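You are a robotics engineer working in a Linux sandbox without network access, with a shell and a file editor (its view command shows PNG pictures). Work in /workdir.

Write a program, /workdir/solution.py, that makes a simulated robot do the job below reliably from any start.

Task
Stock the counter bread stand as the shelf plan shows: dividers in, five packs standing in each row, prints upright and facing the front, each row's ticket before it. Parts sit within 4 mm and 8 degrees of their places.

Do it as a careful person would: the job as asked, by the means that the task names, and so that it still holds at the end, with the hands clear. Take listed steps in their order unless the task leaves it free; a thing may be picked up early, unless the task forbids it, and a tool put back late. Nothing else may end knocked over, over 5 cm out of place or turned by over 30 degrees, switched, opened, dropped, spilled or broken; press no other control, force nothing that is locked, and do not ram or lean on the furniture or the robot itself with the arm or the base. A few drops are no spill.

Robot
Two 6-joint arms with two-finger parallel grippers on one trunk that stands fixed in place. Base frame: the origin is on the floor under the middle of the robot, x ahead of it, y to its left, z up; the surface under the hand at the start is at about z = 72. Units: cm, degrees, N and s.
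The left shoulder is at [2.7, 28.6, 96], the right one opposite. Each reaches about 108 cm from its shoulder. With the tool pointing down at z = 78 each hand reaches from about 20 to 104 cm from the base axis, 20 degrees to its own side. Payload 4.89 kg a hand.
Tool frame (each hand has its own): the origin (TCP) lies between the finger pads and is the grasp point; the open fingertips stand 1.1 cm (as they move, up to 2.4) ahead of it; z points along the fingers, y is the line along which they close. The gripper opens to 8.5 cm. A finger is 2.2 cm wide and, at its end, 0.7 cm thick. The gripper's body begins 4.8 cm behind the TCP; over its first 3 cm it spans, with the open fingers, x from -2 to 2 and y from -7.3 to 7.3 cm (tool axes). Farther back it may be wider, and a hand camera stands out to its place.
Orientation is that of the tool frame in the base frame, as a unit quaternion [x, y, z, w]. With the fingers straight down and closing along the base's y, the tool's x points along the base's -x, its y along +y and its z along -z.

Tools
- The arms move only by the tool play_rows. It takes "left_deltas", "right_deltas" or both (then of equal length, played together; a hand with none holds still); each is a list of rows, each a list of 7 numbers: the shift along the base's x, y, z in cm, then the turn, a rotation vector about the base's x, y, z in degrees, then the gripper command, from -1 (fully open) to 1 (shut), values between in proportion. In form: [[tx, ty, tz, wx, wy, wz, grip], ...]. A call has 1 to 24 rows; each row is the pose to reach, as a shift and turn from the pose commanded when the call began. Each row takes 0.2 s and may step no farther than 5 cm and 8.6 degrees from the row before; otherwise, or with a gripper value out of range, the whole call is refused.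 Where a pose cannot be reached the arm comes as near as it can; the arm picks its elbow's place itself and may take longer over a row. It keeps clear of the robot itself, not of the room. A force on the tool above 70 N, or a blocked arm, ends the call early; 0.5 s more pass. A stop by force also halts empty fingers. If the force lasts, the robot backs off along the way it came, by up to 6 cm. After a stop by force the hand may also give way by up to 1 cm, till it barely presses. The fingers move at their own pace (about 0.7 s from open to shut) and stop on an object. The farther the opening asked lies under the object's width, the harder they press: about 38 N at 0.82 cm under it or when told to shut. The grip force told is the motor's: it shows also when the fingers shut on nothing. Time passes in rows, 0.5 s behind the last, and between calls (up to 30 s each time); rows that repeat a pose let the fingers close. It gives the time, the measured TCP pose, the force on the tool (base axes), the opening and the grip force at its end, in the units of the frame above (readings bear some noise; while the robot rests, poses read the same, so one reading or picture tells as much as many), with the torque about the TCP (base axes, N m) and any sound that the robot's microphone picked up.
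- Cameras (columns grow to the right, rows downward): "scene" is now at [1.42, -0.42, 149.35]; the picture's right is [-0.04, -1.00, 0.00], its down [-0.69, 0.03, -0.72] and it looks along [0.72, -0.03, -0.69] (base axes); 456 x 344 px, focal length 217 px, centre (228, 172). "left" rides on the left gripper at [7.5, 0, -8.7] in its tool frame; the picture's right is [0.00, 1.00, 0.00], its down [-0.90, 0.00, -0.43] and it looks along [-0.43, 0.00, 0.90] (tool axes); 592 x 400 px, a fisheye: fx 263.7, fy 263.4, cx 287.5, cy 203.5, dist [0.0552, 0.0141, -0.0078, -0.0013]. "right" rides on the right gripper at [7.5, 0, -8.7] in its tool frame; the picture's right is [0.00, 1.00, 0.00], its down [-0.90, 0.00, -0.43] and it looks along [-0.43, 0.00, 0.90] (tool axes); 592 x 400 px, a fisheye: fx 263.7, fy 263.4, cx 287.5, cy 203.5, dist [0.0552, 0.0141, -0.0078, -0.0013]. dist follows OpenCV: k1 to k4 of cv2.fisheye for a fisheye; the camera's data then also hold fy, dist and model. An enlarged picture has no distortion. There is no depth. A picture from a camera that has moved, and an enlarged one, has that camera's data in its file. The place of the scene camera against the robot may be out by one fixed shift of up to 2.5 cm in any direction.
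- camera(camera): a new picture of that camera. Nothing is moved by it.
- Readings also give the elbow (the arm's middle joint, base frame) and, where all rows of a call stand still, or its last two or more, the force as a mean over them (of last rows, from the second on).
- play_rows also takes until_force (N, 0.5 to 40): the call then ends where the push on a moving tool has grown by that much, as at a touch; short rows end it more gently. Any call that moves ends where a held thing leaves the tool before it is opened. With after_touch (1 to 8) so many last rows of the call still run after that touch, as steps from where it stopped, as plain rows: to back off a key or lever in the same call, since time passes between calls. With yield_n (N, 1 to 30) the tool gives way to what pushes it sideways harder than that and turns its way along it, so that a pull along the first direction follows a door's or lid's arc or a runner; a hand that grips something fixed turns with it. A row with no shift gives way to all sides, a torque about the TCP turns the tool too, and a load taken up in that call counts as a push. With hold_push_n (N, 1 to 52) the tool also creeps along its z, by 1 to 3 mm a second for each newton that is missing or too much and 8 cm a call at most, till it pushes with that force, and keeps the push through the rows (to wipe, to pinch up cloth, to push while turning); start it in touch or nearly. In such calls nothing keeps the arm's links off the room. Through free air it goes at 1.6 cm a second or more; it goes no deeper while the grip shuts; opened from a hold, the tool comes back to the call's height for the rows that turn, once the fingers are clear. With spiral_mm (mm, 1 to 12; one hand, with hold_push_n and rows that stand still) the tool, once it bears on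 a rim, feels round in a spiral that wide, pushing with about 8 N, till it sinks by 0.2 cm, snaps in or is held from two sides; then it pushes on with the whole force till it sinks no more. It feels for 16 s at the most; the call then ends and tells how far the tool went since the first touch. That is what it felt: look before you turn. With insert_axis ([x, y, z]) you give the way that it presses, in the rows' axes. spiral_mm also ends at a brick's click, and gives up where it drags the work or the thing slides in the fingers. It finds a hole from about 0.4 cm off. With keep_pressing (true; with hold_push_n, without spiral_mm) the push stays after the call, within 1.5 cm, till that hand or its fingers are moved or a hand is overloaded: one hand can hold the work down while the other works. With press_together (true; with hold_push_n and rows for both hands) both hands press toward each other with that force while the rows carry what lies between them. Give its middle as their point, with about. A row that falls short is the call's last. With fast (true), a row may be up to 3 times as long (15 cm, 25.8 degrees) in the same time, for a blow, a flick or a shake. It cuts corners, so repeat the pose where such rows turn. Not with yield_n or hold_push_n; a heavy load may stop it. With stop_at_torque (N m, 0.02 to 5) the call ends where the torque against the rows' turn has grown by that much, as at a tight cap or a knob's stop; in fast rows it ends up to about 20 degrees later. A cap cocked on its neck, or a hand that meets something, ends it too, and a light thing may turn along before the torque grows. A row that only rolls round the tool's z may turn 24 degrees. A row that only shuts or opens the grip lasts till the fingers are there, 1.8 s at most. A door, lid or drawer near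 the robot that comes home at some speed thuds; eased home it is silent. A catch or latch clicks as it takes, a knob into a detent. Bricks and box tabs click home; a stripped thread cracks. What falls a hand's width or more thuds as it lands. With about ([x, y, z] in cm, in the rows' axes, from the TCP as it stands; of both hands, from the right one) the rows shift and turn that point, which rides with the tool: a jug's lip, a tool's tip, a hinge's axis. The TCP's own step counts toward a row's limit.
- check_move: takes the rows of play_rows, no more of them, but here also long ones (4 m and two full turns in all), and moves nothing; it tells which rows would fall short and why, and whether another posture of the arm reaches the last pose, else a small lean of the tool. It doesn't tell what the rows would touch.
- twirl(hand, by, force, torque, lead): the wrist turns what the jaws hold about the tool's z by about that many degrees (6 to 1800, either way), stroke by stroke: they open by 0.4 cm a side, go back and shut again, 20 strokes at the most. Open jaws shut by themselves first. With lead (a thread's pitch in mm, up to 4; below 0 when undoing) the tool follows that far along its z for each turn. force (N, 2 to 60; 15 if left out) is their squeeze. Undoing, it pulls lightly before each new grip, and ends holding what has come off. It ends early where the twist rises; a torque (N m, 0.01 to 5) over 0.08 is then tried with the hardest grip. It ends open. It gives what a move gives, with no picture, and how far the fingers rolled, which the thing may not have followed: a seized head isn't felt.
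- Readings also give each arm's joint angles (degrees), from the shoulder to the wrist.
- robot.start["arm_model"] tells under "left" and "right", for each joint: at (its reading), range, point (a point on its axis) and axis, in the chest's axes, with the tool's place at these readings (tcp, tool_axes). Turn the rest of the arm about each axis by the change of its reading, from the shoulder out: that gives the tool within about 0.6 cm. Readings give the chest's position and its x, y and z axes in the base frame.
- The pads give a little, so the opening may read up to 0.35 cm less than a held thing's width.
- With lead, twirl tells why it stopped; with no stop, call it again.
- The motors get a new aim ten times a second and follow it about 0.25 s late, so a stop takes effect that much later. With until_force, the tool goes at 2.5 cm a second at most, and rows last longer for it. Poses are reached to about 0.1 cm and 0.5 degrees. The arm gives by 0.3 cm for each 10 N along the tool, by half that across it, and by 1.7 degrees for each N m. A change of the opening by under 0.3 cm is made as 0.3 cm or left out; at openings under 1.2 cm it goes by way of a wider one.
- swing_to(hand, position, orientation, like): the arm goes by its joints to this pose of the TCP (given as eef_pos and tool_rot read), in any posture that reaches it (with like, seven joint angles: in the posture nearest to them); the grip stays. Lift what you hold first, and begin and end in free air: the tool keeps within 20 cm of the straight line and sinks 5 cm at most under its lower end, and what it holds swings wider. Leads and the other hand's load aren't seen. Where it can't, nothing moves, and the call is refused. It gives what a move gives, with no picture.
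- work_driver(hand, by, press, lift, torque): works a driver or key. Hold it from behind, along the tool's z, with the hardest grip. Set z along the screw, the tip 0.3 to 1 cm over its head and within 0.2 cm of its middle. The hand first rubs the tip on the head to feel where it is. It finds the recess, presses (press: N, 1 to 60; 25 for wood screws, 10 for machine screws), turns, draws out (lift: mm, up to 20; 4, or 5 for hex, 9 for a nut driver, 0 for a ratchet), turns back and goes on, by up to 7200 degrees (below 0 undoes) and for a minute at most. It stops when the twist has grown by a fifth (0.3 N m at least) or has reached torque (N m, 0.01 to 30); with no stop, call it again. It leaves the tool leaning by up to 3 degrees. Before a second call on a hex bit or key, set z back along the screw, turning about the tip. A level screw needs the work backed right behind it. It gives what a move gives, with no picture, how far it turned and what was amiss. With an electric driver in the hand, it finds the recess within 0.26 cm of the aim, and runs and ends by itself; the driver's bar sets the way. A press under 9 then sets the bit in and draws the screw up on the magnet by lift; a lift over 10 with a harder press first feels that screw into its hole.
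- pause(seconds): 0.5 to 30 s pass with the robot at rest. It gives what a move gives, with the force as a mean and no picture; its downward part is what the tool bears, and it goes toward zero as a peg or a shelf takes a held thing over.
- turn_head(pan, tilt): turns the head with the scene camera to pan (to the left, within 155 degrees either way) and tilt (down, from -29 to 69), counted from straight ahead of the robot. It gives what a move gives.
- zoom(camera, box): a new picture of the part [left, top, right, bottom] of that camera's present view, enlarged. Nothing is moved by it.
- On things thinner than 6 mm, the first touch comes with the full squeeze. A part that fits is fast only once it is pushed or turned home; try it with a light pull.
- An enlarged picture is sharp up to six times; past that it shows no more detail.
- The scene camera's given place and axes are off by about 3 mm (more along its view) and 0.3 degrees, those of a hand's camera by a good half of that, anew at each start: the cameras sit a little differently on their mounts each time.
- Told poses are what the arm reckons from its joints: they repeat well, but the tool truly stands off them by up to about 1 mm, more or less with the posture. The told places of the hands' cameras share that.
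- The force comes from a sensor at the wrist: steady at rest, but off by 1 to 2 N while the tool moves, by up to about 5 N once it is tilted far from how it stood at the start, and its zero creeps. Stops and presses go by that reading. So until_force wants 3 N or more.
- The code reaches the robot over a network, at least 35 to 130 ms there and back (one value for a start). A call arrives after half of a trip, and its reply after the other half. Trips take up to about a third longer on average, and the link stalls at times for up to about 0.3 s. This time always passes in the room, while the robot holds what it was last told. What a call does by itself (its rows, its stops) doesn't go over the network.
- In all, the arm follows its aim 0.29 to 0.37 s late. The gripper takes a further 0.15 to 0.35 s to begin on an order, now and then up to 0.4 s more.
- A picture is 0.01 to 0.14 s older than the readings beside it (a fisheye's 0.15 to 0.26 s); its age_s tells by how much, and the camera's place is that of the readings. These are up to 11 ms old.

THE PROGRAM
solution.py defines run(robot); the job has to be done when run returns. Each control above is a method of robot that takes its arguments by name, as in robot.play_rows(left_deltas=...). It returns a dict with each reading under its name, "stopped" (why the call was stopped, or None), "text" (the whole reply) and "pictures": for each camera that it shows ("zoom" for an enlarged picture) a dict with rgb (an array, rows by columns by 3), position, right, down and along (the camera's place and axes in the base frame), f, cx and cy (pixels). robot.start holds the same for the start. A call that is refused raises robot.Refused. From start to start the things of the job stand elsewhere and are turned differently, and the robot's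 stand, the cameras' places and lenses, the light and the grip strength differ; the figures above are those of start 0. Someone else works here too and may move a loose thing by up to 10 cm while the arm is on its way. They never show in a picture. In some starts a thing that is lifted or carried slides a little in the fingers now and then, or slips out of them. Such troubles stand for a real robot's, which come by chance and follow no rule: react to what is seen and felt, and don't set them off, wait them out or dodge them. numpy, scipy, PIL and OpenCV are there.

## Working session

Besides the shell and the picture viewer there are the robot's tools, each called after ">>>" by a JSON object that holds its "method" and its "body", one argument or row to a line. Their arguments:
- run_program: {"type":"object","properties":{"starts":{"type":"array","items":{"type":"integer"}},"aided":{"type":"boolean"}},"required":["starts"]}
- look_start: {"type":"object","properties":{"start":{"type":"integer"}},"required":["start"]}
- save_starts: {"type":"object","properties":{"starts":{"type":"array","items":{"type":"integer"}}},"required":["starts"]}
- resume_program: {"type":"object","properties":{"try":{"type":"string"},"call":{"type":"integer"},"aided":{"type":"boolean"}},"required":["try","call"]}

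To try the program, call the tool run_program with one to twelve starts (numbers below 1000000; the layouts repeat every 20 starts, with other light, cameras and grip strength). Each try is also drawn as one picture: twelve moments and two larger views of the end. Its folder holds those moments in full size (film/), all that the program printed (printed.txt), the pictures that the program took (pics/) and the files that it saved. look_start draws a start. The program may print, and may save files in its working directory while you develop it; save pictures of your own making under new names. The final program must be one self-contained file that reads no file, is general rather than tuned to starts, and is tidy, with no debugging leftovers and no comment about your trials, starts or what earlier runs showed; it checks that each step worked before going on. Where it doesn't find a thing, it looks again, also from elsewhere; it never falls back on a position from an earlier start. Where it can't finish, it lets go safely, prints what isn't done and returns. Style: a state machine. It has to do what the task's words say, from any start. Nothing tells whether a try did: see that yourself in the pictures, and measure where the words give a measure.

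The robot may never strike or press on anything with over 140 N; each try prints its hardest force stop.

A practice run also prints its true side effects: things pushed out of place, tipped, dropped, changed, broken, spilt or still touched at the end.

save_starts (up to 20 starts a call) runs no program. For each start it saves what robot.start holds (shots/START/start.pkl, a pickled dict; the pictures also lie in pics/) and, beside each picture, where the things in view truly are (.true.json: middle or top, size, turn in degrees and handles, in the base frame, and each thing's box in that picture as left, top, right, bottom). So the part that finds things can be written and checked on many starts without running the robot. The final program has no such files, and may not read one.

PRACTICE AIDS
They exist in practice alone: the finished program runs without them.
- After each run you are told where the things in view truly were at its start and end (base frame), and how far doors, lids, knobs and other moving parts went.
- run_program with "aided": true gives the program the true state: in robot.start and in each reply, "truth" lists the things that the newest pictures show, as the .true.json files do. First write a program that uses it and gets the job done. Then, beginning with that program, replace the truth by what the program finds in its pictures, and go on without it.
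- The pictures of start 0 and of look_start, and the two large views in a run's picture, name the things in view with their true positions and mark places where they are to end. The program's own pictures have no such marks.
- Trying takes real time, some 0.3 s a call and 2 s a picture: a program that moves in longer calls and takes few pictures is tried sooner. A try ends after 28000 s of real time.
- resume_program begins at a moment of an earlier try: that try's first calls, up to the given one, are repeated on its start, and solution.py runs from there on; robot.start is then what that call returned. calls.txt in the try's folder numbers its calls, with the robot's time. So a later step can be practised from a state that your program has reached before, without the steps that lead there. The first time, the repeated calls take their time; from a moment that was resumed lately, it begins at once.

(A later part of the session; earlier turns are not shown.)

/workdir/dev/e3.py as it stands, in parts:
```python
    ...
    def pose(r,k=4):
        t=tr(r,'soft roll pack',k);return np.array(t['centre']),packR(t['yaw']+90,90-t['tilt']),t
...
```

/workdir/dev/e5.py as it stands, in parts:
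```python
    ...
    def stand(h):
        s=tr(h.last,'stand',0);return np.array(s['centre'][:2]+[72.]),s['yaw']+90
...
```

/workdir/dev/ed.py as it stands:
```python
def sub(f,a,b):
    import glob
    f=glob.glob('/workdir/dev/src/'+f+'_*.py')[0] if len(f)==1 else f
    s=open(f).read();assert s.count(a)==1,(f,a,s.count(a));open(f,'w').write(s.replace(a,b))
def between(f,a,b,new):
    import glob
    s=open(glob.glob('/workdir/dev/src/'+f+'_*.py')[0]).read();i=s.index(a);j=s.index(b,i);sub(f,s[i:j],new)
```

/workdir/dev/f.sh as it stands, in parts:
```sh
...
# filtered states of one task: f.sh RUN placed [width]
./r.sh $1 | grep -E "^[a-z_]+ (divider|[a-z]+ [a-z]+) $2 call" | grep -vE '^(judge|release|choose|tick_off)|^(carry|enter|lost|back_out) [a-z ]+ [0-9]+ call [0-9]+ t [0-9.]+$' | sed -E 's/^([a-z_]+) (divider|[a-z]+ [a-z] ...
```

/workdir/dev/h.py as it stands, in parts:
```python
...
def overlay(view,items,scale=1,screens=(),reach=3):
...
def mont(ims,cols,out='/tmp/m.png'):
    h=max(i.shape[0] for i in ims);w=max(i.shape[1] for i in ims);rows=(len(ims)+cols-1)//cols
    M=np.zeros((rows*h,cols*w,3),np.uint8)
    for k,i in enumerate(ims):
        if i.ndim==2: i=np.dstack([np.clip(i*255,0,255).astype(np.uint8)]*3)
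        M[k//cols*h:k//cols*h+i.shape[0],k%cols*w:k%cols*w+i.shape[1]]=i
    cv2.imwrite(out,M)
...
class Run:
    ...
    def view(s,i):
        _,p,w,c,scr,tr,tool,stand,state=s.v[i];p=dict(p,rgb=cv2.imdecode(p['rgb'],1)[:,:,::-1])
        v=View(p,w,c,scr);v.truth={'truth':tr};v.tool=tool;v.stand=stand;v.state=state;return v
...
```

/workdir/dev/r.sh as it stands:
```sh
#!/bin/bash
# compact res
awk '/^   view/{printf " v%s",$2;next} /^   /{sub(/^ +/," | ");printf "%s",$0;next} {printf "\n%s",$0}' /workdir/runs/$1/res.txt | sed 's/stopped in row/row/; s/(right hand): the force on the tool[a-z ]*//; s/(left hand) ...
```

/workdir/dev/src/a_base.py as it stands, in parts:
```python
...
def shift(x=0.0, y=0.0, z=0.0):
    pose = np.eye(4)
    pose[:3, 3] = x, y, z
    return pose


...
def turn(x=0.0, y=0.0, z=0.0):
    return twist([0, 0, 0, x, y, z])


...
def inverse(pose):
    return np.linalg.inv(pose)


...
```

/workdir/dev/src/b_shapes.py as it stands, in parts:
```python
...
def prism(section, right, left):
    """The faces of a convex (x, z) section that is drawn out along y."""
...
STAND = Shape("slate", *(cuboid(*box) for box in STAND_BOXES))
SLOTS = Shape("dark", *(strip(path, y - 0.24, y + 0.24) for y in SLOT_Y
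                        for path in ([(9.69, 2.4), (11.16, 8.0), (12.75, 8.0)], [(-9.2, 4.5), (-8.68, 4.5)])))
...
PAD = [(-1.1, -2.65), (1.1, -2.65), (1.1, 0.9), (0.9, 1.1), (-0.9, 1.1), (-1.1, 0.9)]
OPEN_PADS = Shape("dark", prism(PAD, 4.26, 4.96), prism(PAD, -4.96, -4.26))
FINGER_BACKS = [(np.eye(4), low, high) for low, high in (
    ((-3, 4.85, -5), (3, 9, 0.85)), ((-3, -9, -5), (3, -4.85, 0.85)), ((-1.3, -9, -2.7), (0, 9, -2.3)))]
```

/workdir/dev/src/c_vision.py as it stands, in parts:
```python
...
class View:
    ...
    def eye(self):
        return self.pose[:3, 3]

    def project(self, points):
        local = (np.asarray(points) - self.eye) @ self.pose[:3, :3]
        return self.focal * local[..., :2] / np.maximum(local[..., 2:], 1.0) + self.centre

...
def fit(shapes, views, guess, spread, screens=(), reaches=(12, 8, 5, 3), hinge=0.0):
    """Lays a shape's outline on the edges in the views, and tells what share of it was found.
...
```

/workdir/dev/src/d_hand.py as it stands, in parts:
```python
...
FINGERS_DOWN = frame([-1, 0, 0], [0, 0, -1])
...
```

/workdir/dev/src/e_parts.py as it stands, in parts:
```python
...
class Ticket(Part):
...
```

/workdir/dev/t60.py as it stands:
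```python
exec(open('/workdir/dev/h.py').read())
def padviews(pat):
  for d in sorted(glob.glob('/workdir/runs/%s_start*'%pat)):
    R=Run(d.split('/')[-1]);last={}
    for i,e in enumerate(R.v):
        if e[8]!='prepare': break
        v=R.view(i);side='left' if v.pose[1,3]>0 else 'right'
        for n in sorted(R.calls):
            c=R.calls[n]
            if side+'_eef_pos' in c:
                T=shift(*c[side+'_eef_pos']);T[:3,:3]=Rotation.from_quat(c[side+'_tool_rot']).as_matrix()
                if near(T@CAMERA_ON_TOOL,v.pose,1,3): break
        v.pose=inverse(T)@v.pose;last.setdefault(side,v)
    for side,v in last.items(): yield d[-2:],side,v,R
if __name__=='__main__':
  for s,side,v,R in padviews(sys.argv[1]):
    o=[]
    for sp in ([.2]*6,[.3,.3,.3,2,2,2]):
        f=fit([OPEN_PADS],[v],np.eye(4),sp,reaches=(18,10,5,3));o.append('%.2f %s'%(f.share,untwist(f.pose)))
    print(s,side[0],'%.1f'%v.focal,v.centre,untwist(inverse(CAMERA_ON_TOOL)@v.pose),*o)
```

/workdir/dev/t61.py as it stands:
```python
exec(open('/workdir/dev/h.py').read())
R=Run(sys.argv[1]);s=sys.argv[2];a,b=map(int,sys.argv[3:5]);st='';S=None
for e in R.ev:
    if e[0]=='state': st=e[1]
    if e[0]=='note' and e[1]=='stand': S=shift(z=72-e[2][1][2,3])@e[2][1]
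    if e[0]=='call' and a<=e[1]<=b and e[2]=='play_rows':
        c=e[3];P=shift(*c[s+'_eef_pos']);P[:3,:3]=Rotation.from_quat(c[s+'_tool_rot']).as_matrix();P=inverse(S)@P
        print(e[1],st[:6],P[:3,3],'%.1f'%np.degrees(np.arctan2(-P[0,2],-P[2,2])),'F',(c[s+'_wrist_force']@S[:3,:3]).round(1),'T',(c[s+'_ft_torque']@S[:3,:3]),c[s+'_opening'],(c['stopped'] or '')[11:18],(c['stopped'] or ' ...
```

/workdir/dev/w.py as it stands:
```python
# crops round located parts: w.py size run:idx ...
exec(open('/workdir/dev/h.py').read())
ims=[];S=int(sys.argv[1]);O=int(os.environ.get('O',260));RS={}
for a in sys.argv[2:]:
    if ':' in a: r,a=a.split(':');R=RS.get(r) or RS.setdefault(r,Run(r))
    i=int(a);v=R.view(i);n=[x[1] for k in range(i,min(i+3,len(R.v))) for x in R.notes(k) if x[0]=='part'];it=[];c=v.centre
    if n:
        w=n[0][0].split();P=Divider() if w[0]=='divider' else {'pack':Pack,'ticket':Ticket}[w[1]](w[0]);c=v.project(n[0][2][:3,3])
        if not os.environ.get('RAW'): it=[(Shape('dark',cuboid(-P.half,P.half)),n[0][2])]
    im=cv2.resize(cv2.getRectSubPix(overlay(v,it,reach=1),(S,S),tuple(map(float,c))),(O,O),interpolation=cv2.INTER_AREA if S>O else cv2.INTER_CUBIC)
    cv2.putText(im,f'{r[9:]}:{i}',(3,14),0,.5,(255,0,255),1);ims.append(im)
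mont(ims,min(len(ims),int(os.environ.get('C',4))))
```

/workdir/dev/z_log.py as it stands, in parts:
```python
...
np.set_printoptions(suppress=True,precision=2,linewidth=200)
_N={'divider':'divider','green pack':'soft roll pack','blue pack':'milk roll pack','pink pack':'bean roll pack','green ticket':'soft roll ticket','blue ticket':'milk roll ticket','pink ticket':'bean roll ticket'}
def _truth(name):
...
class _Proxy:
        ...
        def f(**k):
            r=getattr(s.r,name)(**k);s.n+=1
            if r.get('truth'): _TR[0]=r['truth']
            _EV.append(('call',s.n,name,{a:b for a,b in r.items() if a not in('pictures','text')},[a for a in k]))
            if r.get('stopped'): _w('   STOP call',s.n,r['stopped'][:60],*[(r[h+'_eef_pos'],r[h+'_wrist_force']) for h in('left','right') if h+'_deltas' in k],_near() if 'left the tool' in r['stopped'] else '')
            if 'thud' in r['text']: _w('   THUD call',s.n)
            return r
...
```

```bash
cd /workdir/dev && python t61.py 033_start53 right 443 453 | cut -c1-110; ./r.sh 033_start53 | tail -22 | grep -E "^(verify|insert|approach|inspect)" | cut -c1-200; python - <<'E'
exec(open('/workdir/dev/h.py').read())
R=Run('033_start53');ims=[]
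for i in (86,87,len(R.v)-3,len(R.v)-1):
    v=R.view(i);P=v.stand@shift(-12.25,12.6,3) if i>86 else v.tool@shift(z=2.6)@FINGERS_DOWN@turn(z=90);c=v.project(P[:3,3]);T=Ticket('green')
    im=overlay(v,[(T.shapes[0],P)],2);ims.append(cv2.getRectSubPix(im,(360,360),tuple(map(float,2*c))))
mont(ims,4)
E
./r.sh 033_start64 | grep -E "^(align|insert|grasp|verify|approach) green pack [45] " | sed -E 's/\(array[^|]*//; s/green pack//g; s/call [0-9]+ t [0-9.]+//' | cut -c1-170 | head -24
```

```text
443 enter [-12.2   12.54   8.43] 0.2 F [0.3 0.8 0.1] T [-0.12  0.03 -0.01] 0.41  
444 insert [-12.2   12.55   6.86] 0.2 F [0.6 0.4 0.8] T [-0.04  0.06 -0.01] 0.41 row 14  by as much as 
445 feel_s [-12.58  12.3    6.84] 0.3 F [-1.2  1.6  6.9] T [-0.14  0.07 -0.04] 0.41  
446 back_o [-12.56  12.18   9.14] 0.3 F [ 0.2  0.6 -0.4] T [-0.09 -0.   -0.03] 0.41  
447 carry [-12.58  12.17  12.09] 0.3 F [ 0.2  0.6 -0.9] T [-0.08 -0.01 -0.02] 0.41  
448 carry [-12.56  -1.16  17.04] 0.0 F [0.1 0.6 0. ] T [-0.09 -0.   -0.  ] 0.41  
450 enter [-12.22  12.67   9.29] 0.1 F [0.2 0.6 0.4] T [-0.08 -0.01 -0.  ] 0.41  
451 insert [-12.18  12.64   6.8 ] 0.6 F [0.2 0.2 1.1] T [-0.06 -0.02 -0.01] 0.41 row 20  by as much as 
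452 releas [-12.18  12.64   6.8 ] 0.6 F [ 0.1  0.3 -0.2] T [-0.05 -0.02 -0.01] 1.29  
453 releas [-12.26  12.63  15.49] 0.3 F [ 0.5  0.3 -0.8] T [-0.04  0.03 -0.03] 1.29  
insert blue ticket 18 call 466 t 1058.8 | STOP call 467 row 21 ([61.18, 1.02, 77.67], [-0.5, 0.7, 1.3]) | in [-0.01 0.01 -0.07] [-0.5 0.7 1.3] 
verify blue ticket 18 call 469 t 1068.8 v91 | stand 0.67 (array([73.37, 1.74, 72.01]), np.float64(3.3)) | part blue ticket 0.92 at [-12.26 0.03 3.01] roll,lean [0.1 0.8] yaw 0.1 
approach pink ticket 19 call 472 t 1073.7 | leg right 0 0.35 0.0 0 1
insert pink ticket 19 call 482 t 1098.2 | STOP call 483 row 21 ([61.88, -11.61, 77.66], [0.0, 0.6, 1.5]) | in [-0. -0.01 -0.04] [0. 0.6 1.5] 
verify pink ticket 19 call 485 t 1107.7 v95 | stand 0.6 (array([73.38, 1.76, 72. ]), np.float64(3.3)) | part pink ticket 0.93 at [-12.26 -12.58 3.02] roll,lean [0.1 0.2] yaw -0.0 
inspect 20 call 486 t 1107.7 v96 v97 | stand 0.96 (array([73.5 , 1.8 , 72.09]), np.float64(3.4)) v98
approach  4  | leg right 16 4.25 0.0 0 3
grasp  4  | seize 0.0 3.48 3.7 [ 1.7 -0.1 0.6]
align  4  v26 | stand 0.86 | part  0.47 at [ 0.44 5.74 14.44] roll,lean [-0.1 3. ] yaw 0.7 
insert  4  | STOP call 142 row 4 ([89.62, 1.34, 79.79], [0.5, -0.9, 3.0]) | in [-0.13 0.64 -0.01] [ 0.5 -0.9 3. ] 
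verify  4  v27 | stand 0.87 | part  0.69 at [ 0.5 12.59 5.71] roll,lean [0. 0.6] yaw 2.5 
approach  5  | leg right 0 6.51 0.0 0 2
grasp  5  | seize 0.0 3.45 5.6 [ 0.2 -0.1 0.1]
align  5  v30 | stand 0.95 | part  0.56 at [ -6.38 -13.79 14.56] roll,lean [-0.7 0.5] yaw -0.6 
insert  5  | STOP call 163 row 16 ([64.9, 4.68, 81.69], [0.0, 0.0, -0.4]) | in [0.07 0.68 2.08] [ 0. 0. -0.4] 
align  5  v31 | stand 0.96 | part  0.39 at [ -6.44 -13.63 14.03] roll,lean [-0.1 -1.3] yaw 0.3 
insert  5  | STOP call 169 row 18 ([64.81, 4.88, 81.49], [0.6, 0.3, -0.4]) | in [0. 0.7 1.53] [ 0.6 0.3 -0.4] 
align  5  v32 | stand 0.97 | part  0.49 at [ -6.71 -13.71 14.07] roll,lean [-0.3 -0.4] yaw -0.9 
insert  5  | STOP call 175 row 20 ([64.42, 4.99, 81.45], [0.6, 0.4, 0.3]) | in [-0.11 0.79 1.17] [0.6 0.4 0.3] 
align  5  v33 | stand 0.93 | part  0.53 at [ -6.75 -13.72 14.36] roll,lean [-0.1 -0.4] yaw -0.3 
insert  5  | STOP call 181 row 21 ([65.13, 5.03, 81.22], [-0.1, -0.7, -1.3]) | in [-0.05 0.74 0.85] [-0.1 -0.7 -1.3] 
align  5  v34 | stand 0.94 | part  0.53 at [ -6.73 -13.69 14.63] roll,lean [-0.2 -0.8] yaw -0.4 
insert  5  | STOP call 187 row 19 ([64.91, 4.68, 81.27], [-0.3, 0.3, 0.3]) | in [-0.03 0.73 1.14] [-0.3 0.3 0.3] 
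align  5  v35 | stand 0.96 | part  0.56 at [ -6.57 -13.77 14.41] roll,lean [-0.1 0.2] yaw -0.3 
insert  5  | STOP call 193 row 19 ([64.83, 4.81, 81.23], [0.0, 0.3, -0.6]) | in [-0.09 0.69 1.06] [ 0. 0.3 -0.6] 
align  5  v36 | stand 0.95 | part  0.54 at [ -6.74 -13.81 14.44] roll,lean [-0.2 -0.5] yaw 0.1 
insert  5  | STOP call 199 row 19 ([64.52, 4.85, 81.17], [-0.2, -0.1, 0.0]) | in [-0.09 0.67 1.08] [-0.2 -0.1 0. ] 
align  5  v37 | stand 0.96 | part  0.52 at [ -6.83 -13.81 14.65] roll,lean [0.1 0.4] yaw -0.0 
insert  5  | STOP call 205 row 20 ([65.14, 4.94, 80.88], [0.5, -0.4, -0.4]) | in [-0.12 0.65 0.95] [ 0.5 -0.4 -0.4] 
align  5  v38 | stand 0.96 | part  0.54 at [ -6.78 -13.79 14.51] roll,lean [-0.2 -0.7] yaw 0.0 
```

View /tmp/m.png

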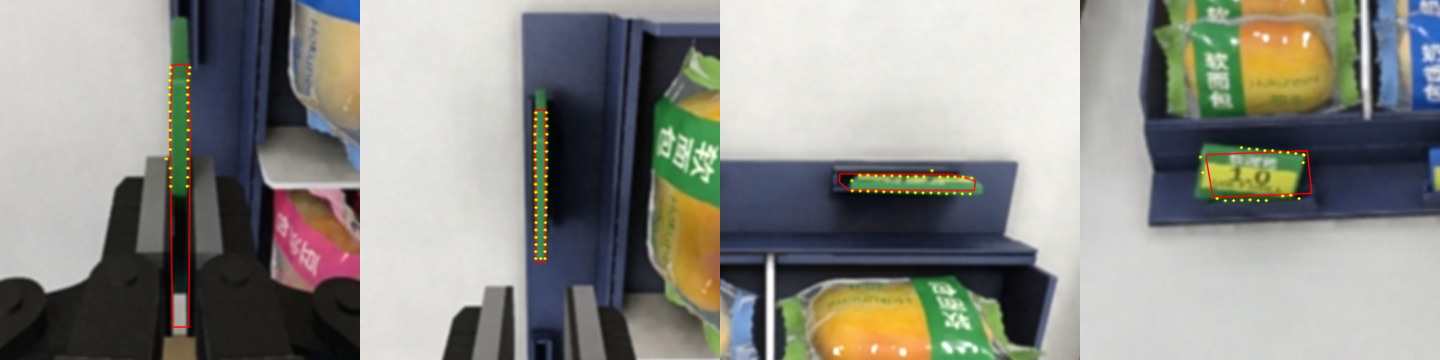

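```bash
cd /workdir/dev && O=300 C=5 python w.py 200 033_start53:82 83 84 033_start64:30 31; python t61.py 033_start64 right 160 170 | cut -c1-100;  ./r.sh 033_start64 | grep -E "^(approach|insert) (green|pink) pack [5-7] " | sed -E 's/\| STOP[^|]*//g; s/(green|pink) pack//g; s/call [0-9]+ t [0-9.]+//' | tail -9 | tr '\n' ';'
```

```text
160 carry [ -6.55 -13.82  16.47] -0.2 F [-0.1  0.5 -0.5] T [-0.08 -0.03 -0.  ] 3.45  
162 enter [ -6.9  -12.33  14.8 ] -4.6 F [-0.4  0.5 -0.2] T [-0.08 -0.06  0.01] 3.45  
163 insert [ -7.2  -12.43   9.69] -7.8 F [ 0.   0.  -0.4] T [-0.   -0.02 -0.01] 3.41 row 16  by as m
164 back_o [ -7.2  -12.42  15.76] -7.8 F [ 0.3  0.  -0.6] T [-0.    0.04  0.  ] 3.41  
165 carry [ -7.2  -12.42  18.84] -7.8 F [ 0.   0.2 -0.8] T [-0.04 -0.02 -0.02] 3.41  
166 carry [ -6.51 -13.63  16.29] -0.7 F [ 0.4  0.5 -0.7] T [-0.08  0.05 -0.01] 3.41  
168 enter [ -7.09 -12.31  15.14] -3.5 F [ 0.5 -0.2 -0.3] T [0.01 0.05 0.  ] 3.41  
169 insert [ -7.39 -12.46   9.49] -6.4 F [-0.2  0.6 -0.4] T [-0.12 -0.04 -0.02] 3.41 row 18  by as m
170 back_o [ -7.37 -12.46  16.18] -6.4 F [-0.2  0.5 -0.4] T [-0.09 -0.04 -0.02] 3.41  
approach  5 ;approach  5  | leg right 37 12.81 0.0 0.0 2;insert  5  | in [-0.17 0.64 -0.07] [-0.3 0.2 2.2] ;approach  6  | leg right 0 6.45 0.0 0 1;insert  6  | in [-0.09 0.63 -0.21] [-0.8 0.4 2.7] ;approach  6  | leg left 10 2.82 0.0 0 1;insert  6  | in [-0.12 0.69 -0.11] [0.2 0.1 1.5] ;approach  7  | leg left 0 0.65 0.0 0 5;insert  7  | in [-0.09 0.63 -0.16] [0.5 0.1 0. ] ;
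```

View /tmp/m.png

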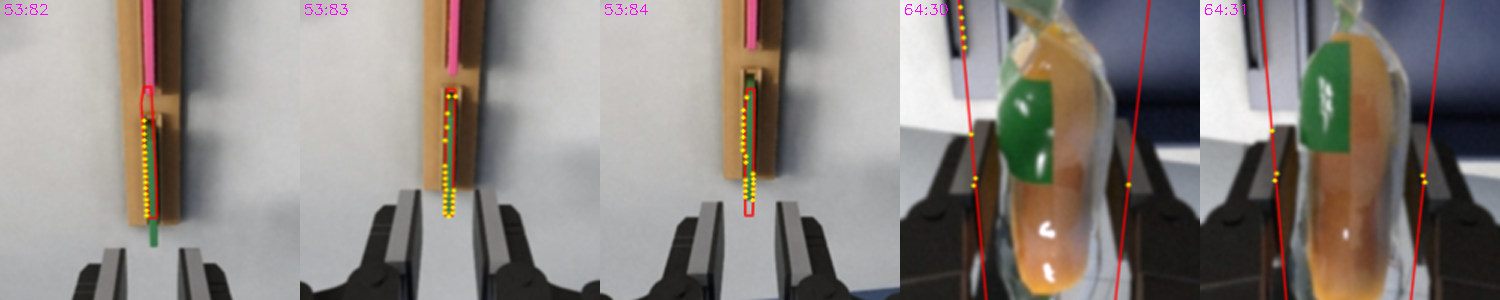

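```bash
cd /workdir/dev && cp -r src bak/src033 && cat > /tmp/e.py <<'E'
from ed import sub, between
sub('b','prism(PAD, 4.26, 4.96), prism(PAD, -4.96, -4.26))','prism(PAD, 4.26, 6), prism(PAD, -6, -4.26))')
sub('b','((-3, 4.85, -5), (3, 9, 0.85)), ((-3, -9, -5), (3, -4.85, 0.85))','((-3, 4.8, -5), (3, 9, 2)), ((-3, -9, -5), (3, -4.8, 2))')
sub('b','''    """Flat faces in one paint, each with its corners counter-clockwise as seen from outside."""

    def __init__(self, paint, *face_lists):
        self.paint = paint
''','''    """Flat faces in one paint, each with its corners counter-clockwise as seen from outside.

    An edge is looked for at so many points at least, however short it appears."""

    def __init__(self, paint, *face_lists, points=1):
        self.paint, self.points = paint, points
''')
sub('c','/ 4), 1, 60).astype(int)','/ 4), shape.points, 60).astype(int)')
E
PYTHONPATH=. python /tmp/e.py; cat > /tmp/t.py <<'E'
__name__='x'
exec(open('t60.py').read())
for r in('030','033'):
  o=[]
  for s,side,v,R in padviews(r):
    v.screens=FINGER_BACKS;f=fit([OPEN_PADS],[v],np.eye(4),[.2]*6,reaches=(18,10,5,3));corr=inverse(v.pose)@inverse(f.pose)@v.pose
    z=[]
    for i,e in enumerate(R.v):
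        if e[8]=='true_up':
            n=[x for x in R.ev[:[k for k,y in enumerate(R.ev) if y is e][0]] if x[0]=='call' and x[2]=='play_rows'][-1]
            if side+'_deltas' in n[4]:
                u=R.view(i);u.pose=u.pose@inverse(e[3])@corr;z.append(fit([STAND,SLOTS],[u],u.stand,[.3,.3,1,0,0,.6]).pose)
    o.append('%s%s %.2f z%+.2f d%.2f'%(s,side[0],f.share,np.mean([p[2,3] for p in z])-72,np.linalg.norm((z[0]-z[1])[:2,3])/2))
  print(*o,sep='; ')
E
python /tmp/t.py
```

```text
40l 0.79 z+0.05 d0.12; 40r 0.87 z-0.05 d0.08; 41l 0.84 z+0.23 d0.01; 41r 0.83 z+0.13 d0.02; 42l 0.81 z+0.04 d0.06; 42r 0.91 z-0.03 d0.06; 43l 0.83 z-0.04 d0.11; 43r 0.84 z-0.05 d0.12; 44l 0.83 z-0.02 d0.06; 44r 0.91 z-0.02 d0.08; 45l 0.80 z-0.02 d0.13; 45r 0.92 z+0.01 d0.02; 46l 0.81 z+0.02 d0.06; 46r 0.93 z+0.09 d0.06; 47l 0.80 z-0.03 d0.10; 47r 0.93 z+0.05 d0.04; 48l 0.79 z+0.09 d0.08; 48r 0.85 z+0.02 d0.00; 49l 0.82 z-0.04 d0.05; 49r 0.93 z+0.05 d0.08; 50l 0.85 z+0.02 d0.03; 50r 0.83 z+0.06 d0.03; 51l 0.92 z-0.02 d0.06; 51r 0.80 z+0.08 d0.01
52l 0.83 z+0.08 d0.06; 52r 0.89 z-0.09 d0.02; 53l 0.83 z+0.08 d0.06; 53r 0.85 z+0.04 d0.09; 54l 0.82 z+0.03 d0.04; 54r 0.82 z+0.12 d0.07; 55l 0.82 z+0.04 d0.06; 55r 0.89 z-0.04 d0.03; 56l 0.82 z+0.05 d0.06; 56r 0.82 z+0.08 d0.07; 57l 0.82 z+0.05 d0.11; 57r 0.80 z+0.07 d0.14; 58l 0.80 z+0.06 d0.08; 58r 0.83 z+0.04 d0.02; 59l 0.83 z+0.08 d0.08; 59r 0.93 z+0.04 d0.07; 60l 0.81 z+0.03 d0.05; 60r 0.82 z-0.04 d0.03; 61l 0.82 z+0.26 d0.03; 61r 0.93 z-0.06 d0.05; 63l 0.81 z+0.14 d0.11; 63r 0.91 z-0.07 d0.01; 64l 0.93 z-0.08 d0.05; 64r 0.81 z-0.03 d0.08
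```

```bash
cd /workdir/dev && wc -l src/*.py && cat src/a_base.py src/b_shapes.py
```

```text
   92 src/a_base.py
  151 src/b_shapes.py
  269 src/c_vision.py
  236 src/d_hand.py
  260 src/e_parts.py
   94 src/f_cameras.py
  684 src/g_job.py
 1786 total
"""Stocks the counter bread stand: dividers, then packs, then tickets.

Lengths are in cm and angles in degrees; a pose is a 4 x 4 matrix in the base frame.
The axes of the stand and of every part: x to its back, y to its left, z to its top.
"""
import collections
import dataclasses
import itertools

import cv2
import numpy as np
from scipy import ndimage
from scipy.spatial.transform import Rotation

TABLE_Z = 72.0
EDGE_X = 48.0
UP = np.array([0.0, 0.0, 1.0])


# ---------------------------------------------------------------- poses

def shift(x=0.0, y=0.0, z=0.0):
    pose = np.eye(4)
    pose[:3, 3] = x, y, z
    return pose


def twist(vector):
    """The pose made of a shift (first three numbers) and a rotation vector (last three)."""
    pose = shift(*vector[:3])
    pose[:3, :3] = cv2.Rodrigues(np.radians(np.asarray(vector[3:], float)))[0]
    return pose


def untwist(pose):
    return np.concatenate([pose[:3, 3], Rotation.from_matrix(pose[:3, :3]).as_rotvec(degrees=True)])


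def turn(x=0.0, y=0.0, z=0.0):
    return twist([0, 0, 0, x, y, z])


def frame(x_axis, z_axis, origin=(0, 0, 0)):
    """The pose with this z axis, and with its x axis as near to the given one as can be."""
    z_axis = unit(z_axis)
    y_axis = unit(np.cross(z_axis, x_axis))
    pose = shift(*origin)
    pose[:3, :3] = np.column_stack([np.cross(y_axis, z_axis), y_axis, z_axis])
    return pose


def unit(vector):
    vector = np.asarray(vector, float)
    return vector / np.maximum(np.linalg.norm(vector, axis=-1, keepdims=True), 1e-9)


def inverse(pose):
    return np.linalg.inv(pose)


def apply(pose, points):
    return np.asarray(points, float) @ pose[:3, :3].T + pose[:3, 3]


def heading(pose):
    """The turn about the vertical, taken from the pose's y axis."""
    return np.degrees(np.arctan2(-pose[0, 1], pose[1, 1]))


def levelled(pose):
    return shift(*pose[:3, 3]) @ turn(z=heading(pose))


def angle_between(first, second):
    return np.degrees(np.arccos(np.clip(unit(first) @ unit(second), -1, 1)))


def roll_and_lean(pose):
    """The turns about x and then about y that take the levelled pose to this one."""
    return np.degrees([np.arcsin(np.clip(pose[2, 1], -1, 1)), np.arctan2(-pose[2, 0], pose[2, 2])])


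def apart(first, second):
    """Distance and angle between two poses."""
    between = untwist(inverse(first) @ second)
    return np.linalg.norm(between[:3]), np.linalg.norm(between[3:])


def near(first, second, distance, angle):
    return bool(np.all(np.array(apart(first, second)) < (distance, angle)))


# ---------------------------------------------------------------- what the things look like

def tint(paint, colour):
    """How much each pixel of a white-balanced picture looks like the paint: about 1 on it, under 0.5 off it."""
    if isinstance(paint, tuple):
        return np.max([tint(each, colour) for each in paint], axis=0)
    red, green, blue = cv2.split(colour)
    level = colour.max(2) + 0.25
    if paint == "green":
        amount = np.minimum(green - red, 2 * (green - blue)) / level / 0.40
    elif paint == "blue":
        amount = np.min([blue - red, 2 * (blue - green), 3 * (green - red)], axis=0) / level / 0.46 - 0.35
    elif paint == "pink":
        amount = np.minimum(red - green, 3 * (blue - green)) / level / 0.46
    elif paint == "yellow":
        amount = np.minimum(red - blue, green - blue - 4 * (red - green)) / level / 0.5
    elif paint == "wood":
        amount = np.min([red - blue, 3 * (red - green), 3 * (green - blue)], axis=0) / level / 0.36
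    elif paint == "crust":
        amount = np.min([red - blue, 2 * (red - green), 4 * (green - blue + 0.1)], axis=0) / level / 0.22
    elif paint == "slate":
        amount = 2 * np.log((blue + 0.05) / (red + 0.05)) - np.log(red + 0.3)
    elif paint == "dark":
        return -1.3 * np.log(red + 0.1)
    else:
        amount = cv2.morphologyEx(colour.min(2), cv2.MORPH_TOPHAT, np.ones((17, 17), np.uint8)) / 0.1
        amount = np.minimum(amount, 3 - 25 * np.ptp(colour, axis=2) / level)
    if paint in COLOURS:
        amount = cv2.morphologyEx(amount, cv2.MORPH_CLOSE, cv2.getStructuringElement(cv2.MORPH_ELLIPSE, (9, 9)))
    return np.clip(amount, -0.2, 1.1)


# A tone is log(red / green), log(green / blue), log(green). Each paint has a usual tone and a spread round it.
TONES = {
    "green": ((-0.69, 0.48, -0.3), (0.13, 0.09, 0.3)), "green seam": ((-0.15, 0.31, -0.3), (0.04, 0.09, 0.3)),
    "blue": ((-0.69, -0.57, -0.67), (0.15, 0.08, 0.3)), "blue seam": ((-0.13, -0.19, -0.5), (0.05, 0.06, 0.25)),
    "pink": ((0.81, -0.38, -0.6), (0.11, 0.07, 0.3)), "pink seam": ((0.23, -0.08, -0.35), (0.04, 0.04, 0.3)),
    "green bun": ((0.25, 0.54, -0.2), (0.09, 0.15, 0.24)), "label": ((0, 0, -0.05), (0.05, 0.06, 0.25)),
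    "blue bun": ((0.13, 0.3, -0.14), (0.03, 0.05, 0.16)), "film": ((0.03, 0.06, -0.55), (0.05, 0.09, 0.35)),
    "pink bun": ((0.27, 0.22, -0.3), (0.08, 0.11, 0.27)), "yellow": ((0, 0.9, -0.15), (0.05, 0.25, 0.35)),
}


class Shape:
    """Flat faces in one paint, each with its corners counter-clockwise as seen from outside.

    An edge is looked for at so many points at least, however short it appears."""

    def __init__(self, paint, *face_lists, points=1):
        self.paint, self.points = paint, points
        self.faces = [np.array(face, float) for faces in face_lists for face in faces]
        self.middles = np.array([face.mean(0) for face in self.faces])
        self.areas = np.array([np.cross(face, np.roll(face, -1, 0)).sum(0) / 2 for face in self.faces])
        self.starts = np.concatenate(self.faces)
        self.ends = np.concatenate([np.roll(face, -1, 0) for face in self.faces])
        self.owners = np.repeat(np.arange(len(self.faces)), [len(face) for face in self.faces])
        edges = list(zip(map(tuple, self.starts.round(3)), map(tuple, self.ends.round(3))))
        owner_of = dict(zip(edges, self.owners))
        self.neighbours = np.array([owner_of.get((end, start), -1) for start, end in edges])

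    def facing(self, eye):
        return np.sum(self.areas * (eye - self.middles), axis=1) > 0

    def contour(self, eye):
        """Starts and ends of the edges that have a visible face on one side only."""
        facing = np.append(self.facing(eye), False)
        chosen = facing[self.owners] & ~facing[self.neighbours]
        return self.starts[chosen], self.ends[chosen]


def prism(section, right, left):
    """The faces of a convex (x, z) section that is drawn out along y."""
    near, far = (np.array([(x, y, z) for x, z in section], float) for y in (right, left))
    middle = (near.mean(0) + far.mean(0)) / 2
    faces = [near, far] + [np.array([near[i - 1], near[i], far[i], far[i - 1]]) for i in range(len(near))]
    return [face if np.cross(face[1] - face[0], face[2] - face[1]) @ (face[0] - middle) > 0 else face[::-1]
            for face in faces]


def strip(path, right, left):
    """The faces of an (x, z) path, going up and back, that is drawn out along y."""
    return [[(x0, left, z0), (x0, right, z0), (x1, right, z1), (x1, left, z1)]
            for (x0, z0), (x1, z1) in zip(path, path[1:])]


def cuboid(low, high):
    return prism([(low[0], low[2]), (high[0], low[2]), (high[0], high[2]), (low[0], high[2])], low[1], high[1])


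def plate(right, left, bottom, top, x=0.0):
    """One upright face that looks to the front."""
    return strip([(x, bottom), (x, top)], right, left)


def tiles(across, upward, x):
    """An upright face, cut into tiles at the given y and z, that looks away from the origin."""
    return [face[::-1] if x > 0 else face for sides in zip(across, across[1:]) for ends in zip(upward, upward[1:])
            for face in plate(*sides, *ends, x)]


def hull(rings, angles, roundness):
    """Faces between oval rings (y, depth, height) that lie round the y axis; angle 0 is at the front."""
    out, up = (np.sign(wave) * np.abs(wave.round(6)) ** roundness
               for wave in (np.cos(np.radians(angles)), np.sin(np.radians(angles))))
    loops = [np.column_stack([-depth * out, y + 0.06 * out, height * up]) for y, depth, height in rings]
    return [[left[i], right[i], right[i + 1], left[i + 1]]
            for right, left in zip(loops, loops[1:]) for i in range(len(angles) - 1)]


def uncovered(faces, cover, gap):
    """Those of the faces that lie at least so far from all faces of the cover."""
    middles = np.mean(cover, axis=1)
    return [face for face in faces if np.linalg.norm(middles - np.mean(face, axis=0), axis=1).min() > gap]


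BAND = hull([(0.9, 1.54, 2.82), (2.35, 1.57, 3.13), (3.67, 1.26, 3.06)], np.linspace(-90, 90, 11), 0.78)
BUN = hull([(y, 1.29 * size, 2.69 * size) for y, size in zip(
    (-4.0, -3.8, -3.3, -2.47, 0.1, 2.65, 3.5, 3.97, 4.17), (0.02, 0.6, 0.82, 0.96, 1, 0.96, 0.82, 0.6, 0.02))],
    np.linspace(0, 360, 17), 0.66)
FILM = hull([(y, 1.6 * depth, 3.1) for y, depth in zip(
    (-4.4, -3.3, -1.7, 0, 1.7, 3.3, 4.4), (0.45, 0.85, 1, 1, 1, 0.85, 0.45))], np.linspace(0, 360, 17), 0.78)
LABEL = hull([(y, 1.55, 3.0) for y in np.linspace(-3.3, 3.3, 5)], np.linspace(157, 236, 5), 0.78)
SEAMS = [face for y in (-5.5, 4.5) for z in (-3, -1.5, 0, 1.5) for face in cuboid((-0.1, y, z), (0.1, y + 1, z + 1.5))]
COLOURS = ("green", "blue", "pink")
ROW_Y = (12.6, 0.0, -12.6)
SLOT_Y = (6.3, -6.3)
STAND_BOXES = [
    ((-13.02, -19.05, 0), (13.0, 19.05, 0.78)),
    ((-9.35, -19.05, 0), (13.0, 19.05, 2.4)),
    ((-9.3, -19.05, 0), (-8.68, 19.05, 4.58)),
    ((-8.65, 18.75, 0), (13.0, 19.07, 6.75)),
    ((-8.65, -19.07, 0), (13.0, -18.75, 6.75)),
    ((11.16, -18.75, 0), (13.0, 18.75, 8.0)),
    ((12.75, -19.07, 0), (13.0, 19.07, 8.0)),
    *(((-12.72, y - 3.2, 0), (-11.6, y + 3.2, 1.83)) for y in ROW_Y),
]
SIDE_BOXES = [((-14, y - 0.5, 0), (14, y + 0.5, 8.2)) for y in (-19, 19)]
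STAND = Shape("slate", *(cuboid(*box) for box in STAND_BOXES))
SLOTS = Shape("dark", *(strip(path, y - 0.24, y + 0.24) for y in SLOT_Y
                        for path in ([(9.69, 2.4), (11.16, 8.0), (12.75, 8.0)], [(-9.2, 4.5), (-8.68, 4.5)])))
PLAN_LEAN = turn(y=29.5)
PLAN_BOX = ((-1.2, -22.2, -1), (15.0, 22.2, 31.5))
PLAN_COLUMNS = (15.4, 7.1, -1.2)
PLAN = [Shape("yellow", *(plate(y - 2.08, y + 2.08, 4.03, 5.93) for y in PLAN_COLUMNS)),
        Shape("slate", plate(-5.5, 19.7, 3.15, 25.05))]
PAD = [(-1.1, -2.65), (1.1, -2.65), (1.1, 0.9), (0.9, 1.1), (-0.9, 1.1), (-1.1, 0.9)]
OPEN_PADS = Shape("dark", prism(PAD, 4.26, 6), prism(PAD, -6, -4.26))
FINGER_BACKS = [(np.eye(4), low, high) for low, high in (
    ((-3, 4.8, -5), (3, 9, 2)), ((-3, -9, -5), (3, -4.8, 2)), ((-1.3, -9, -2.7), (0, 9, -2.3)))]
```

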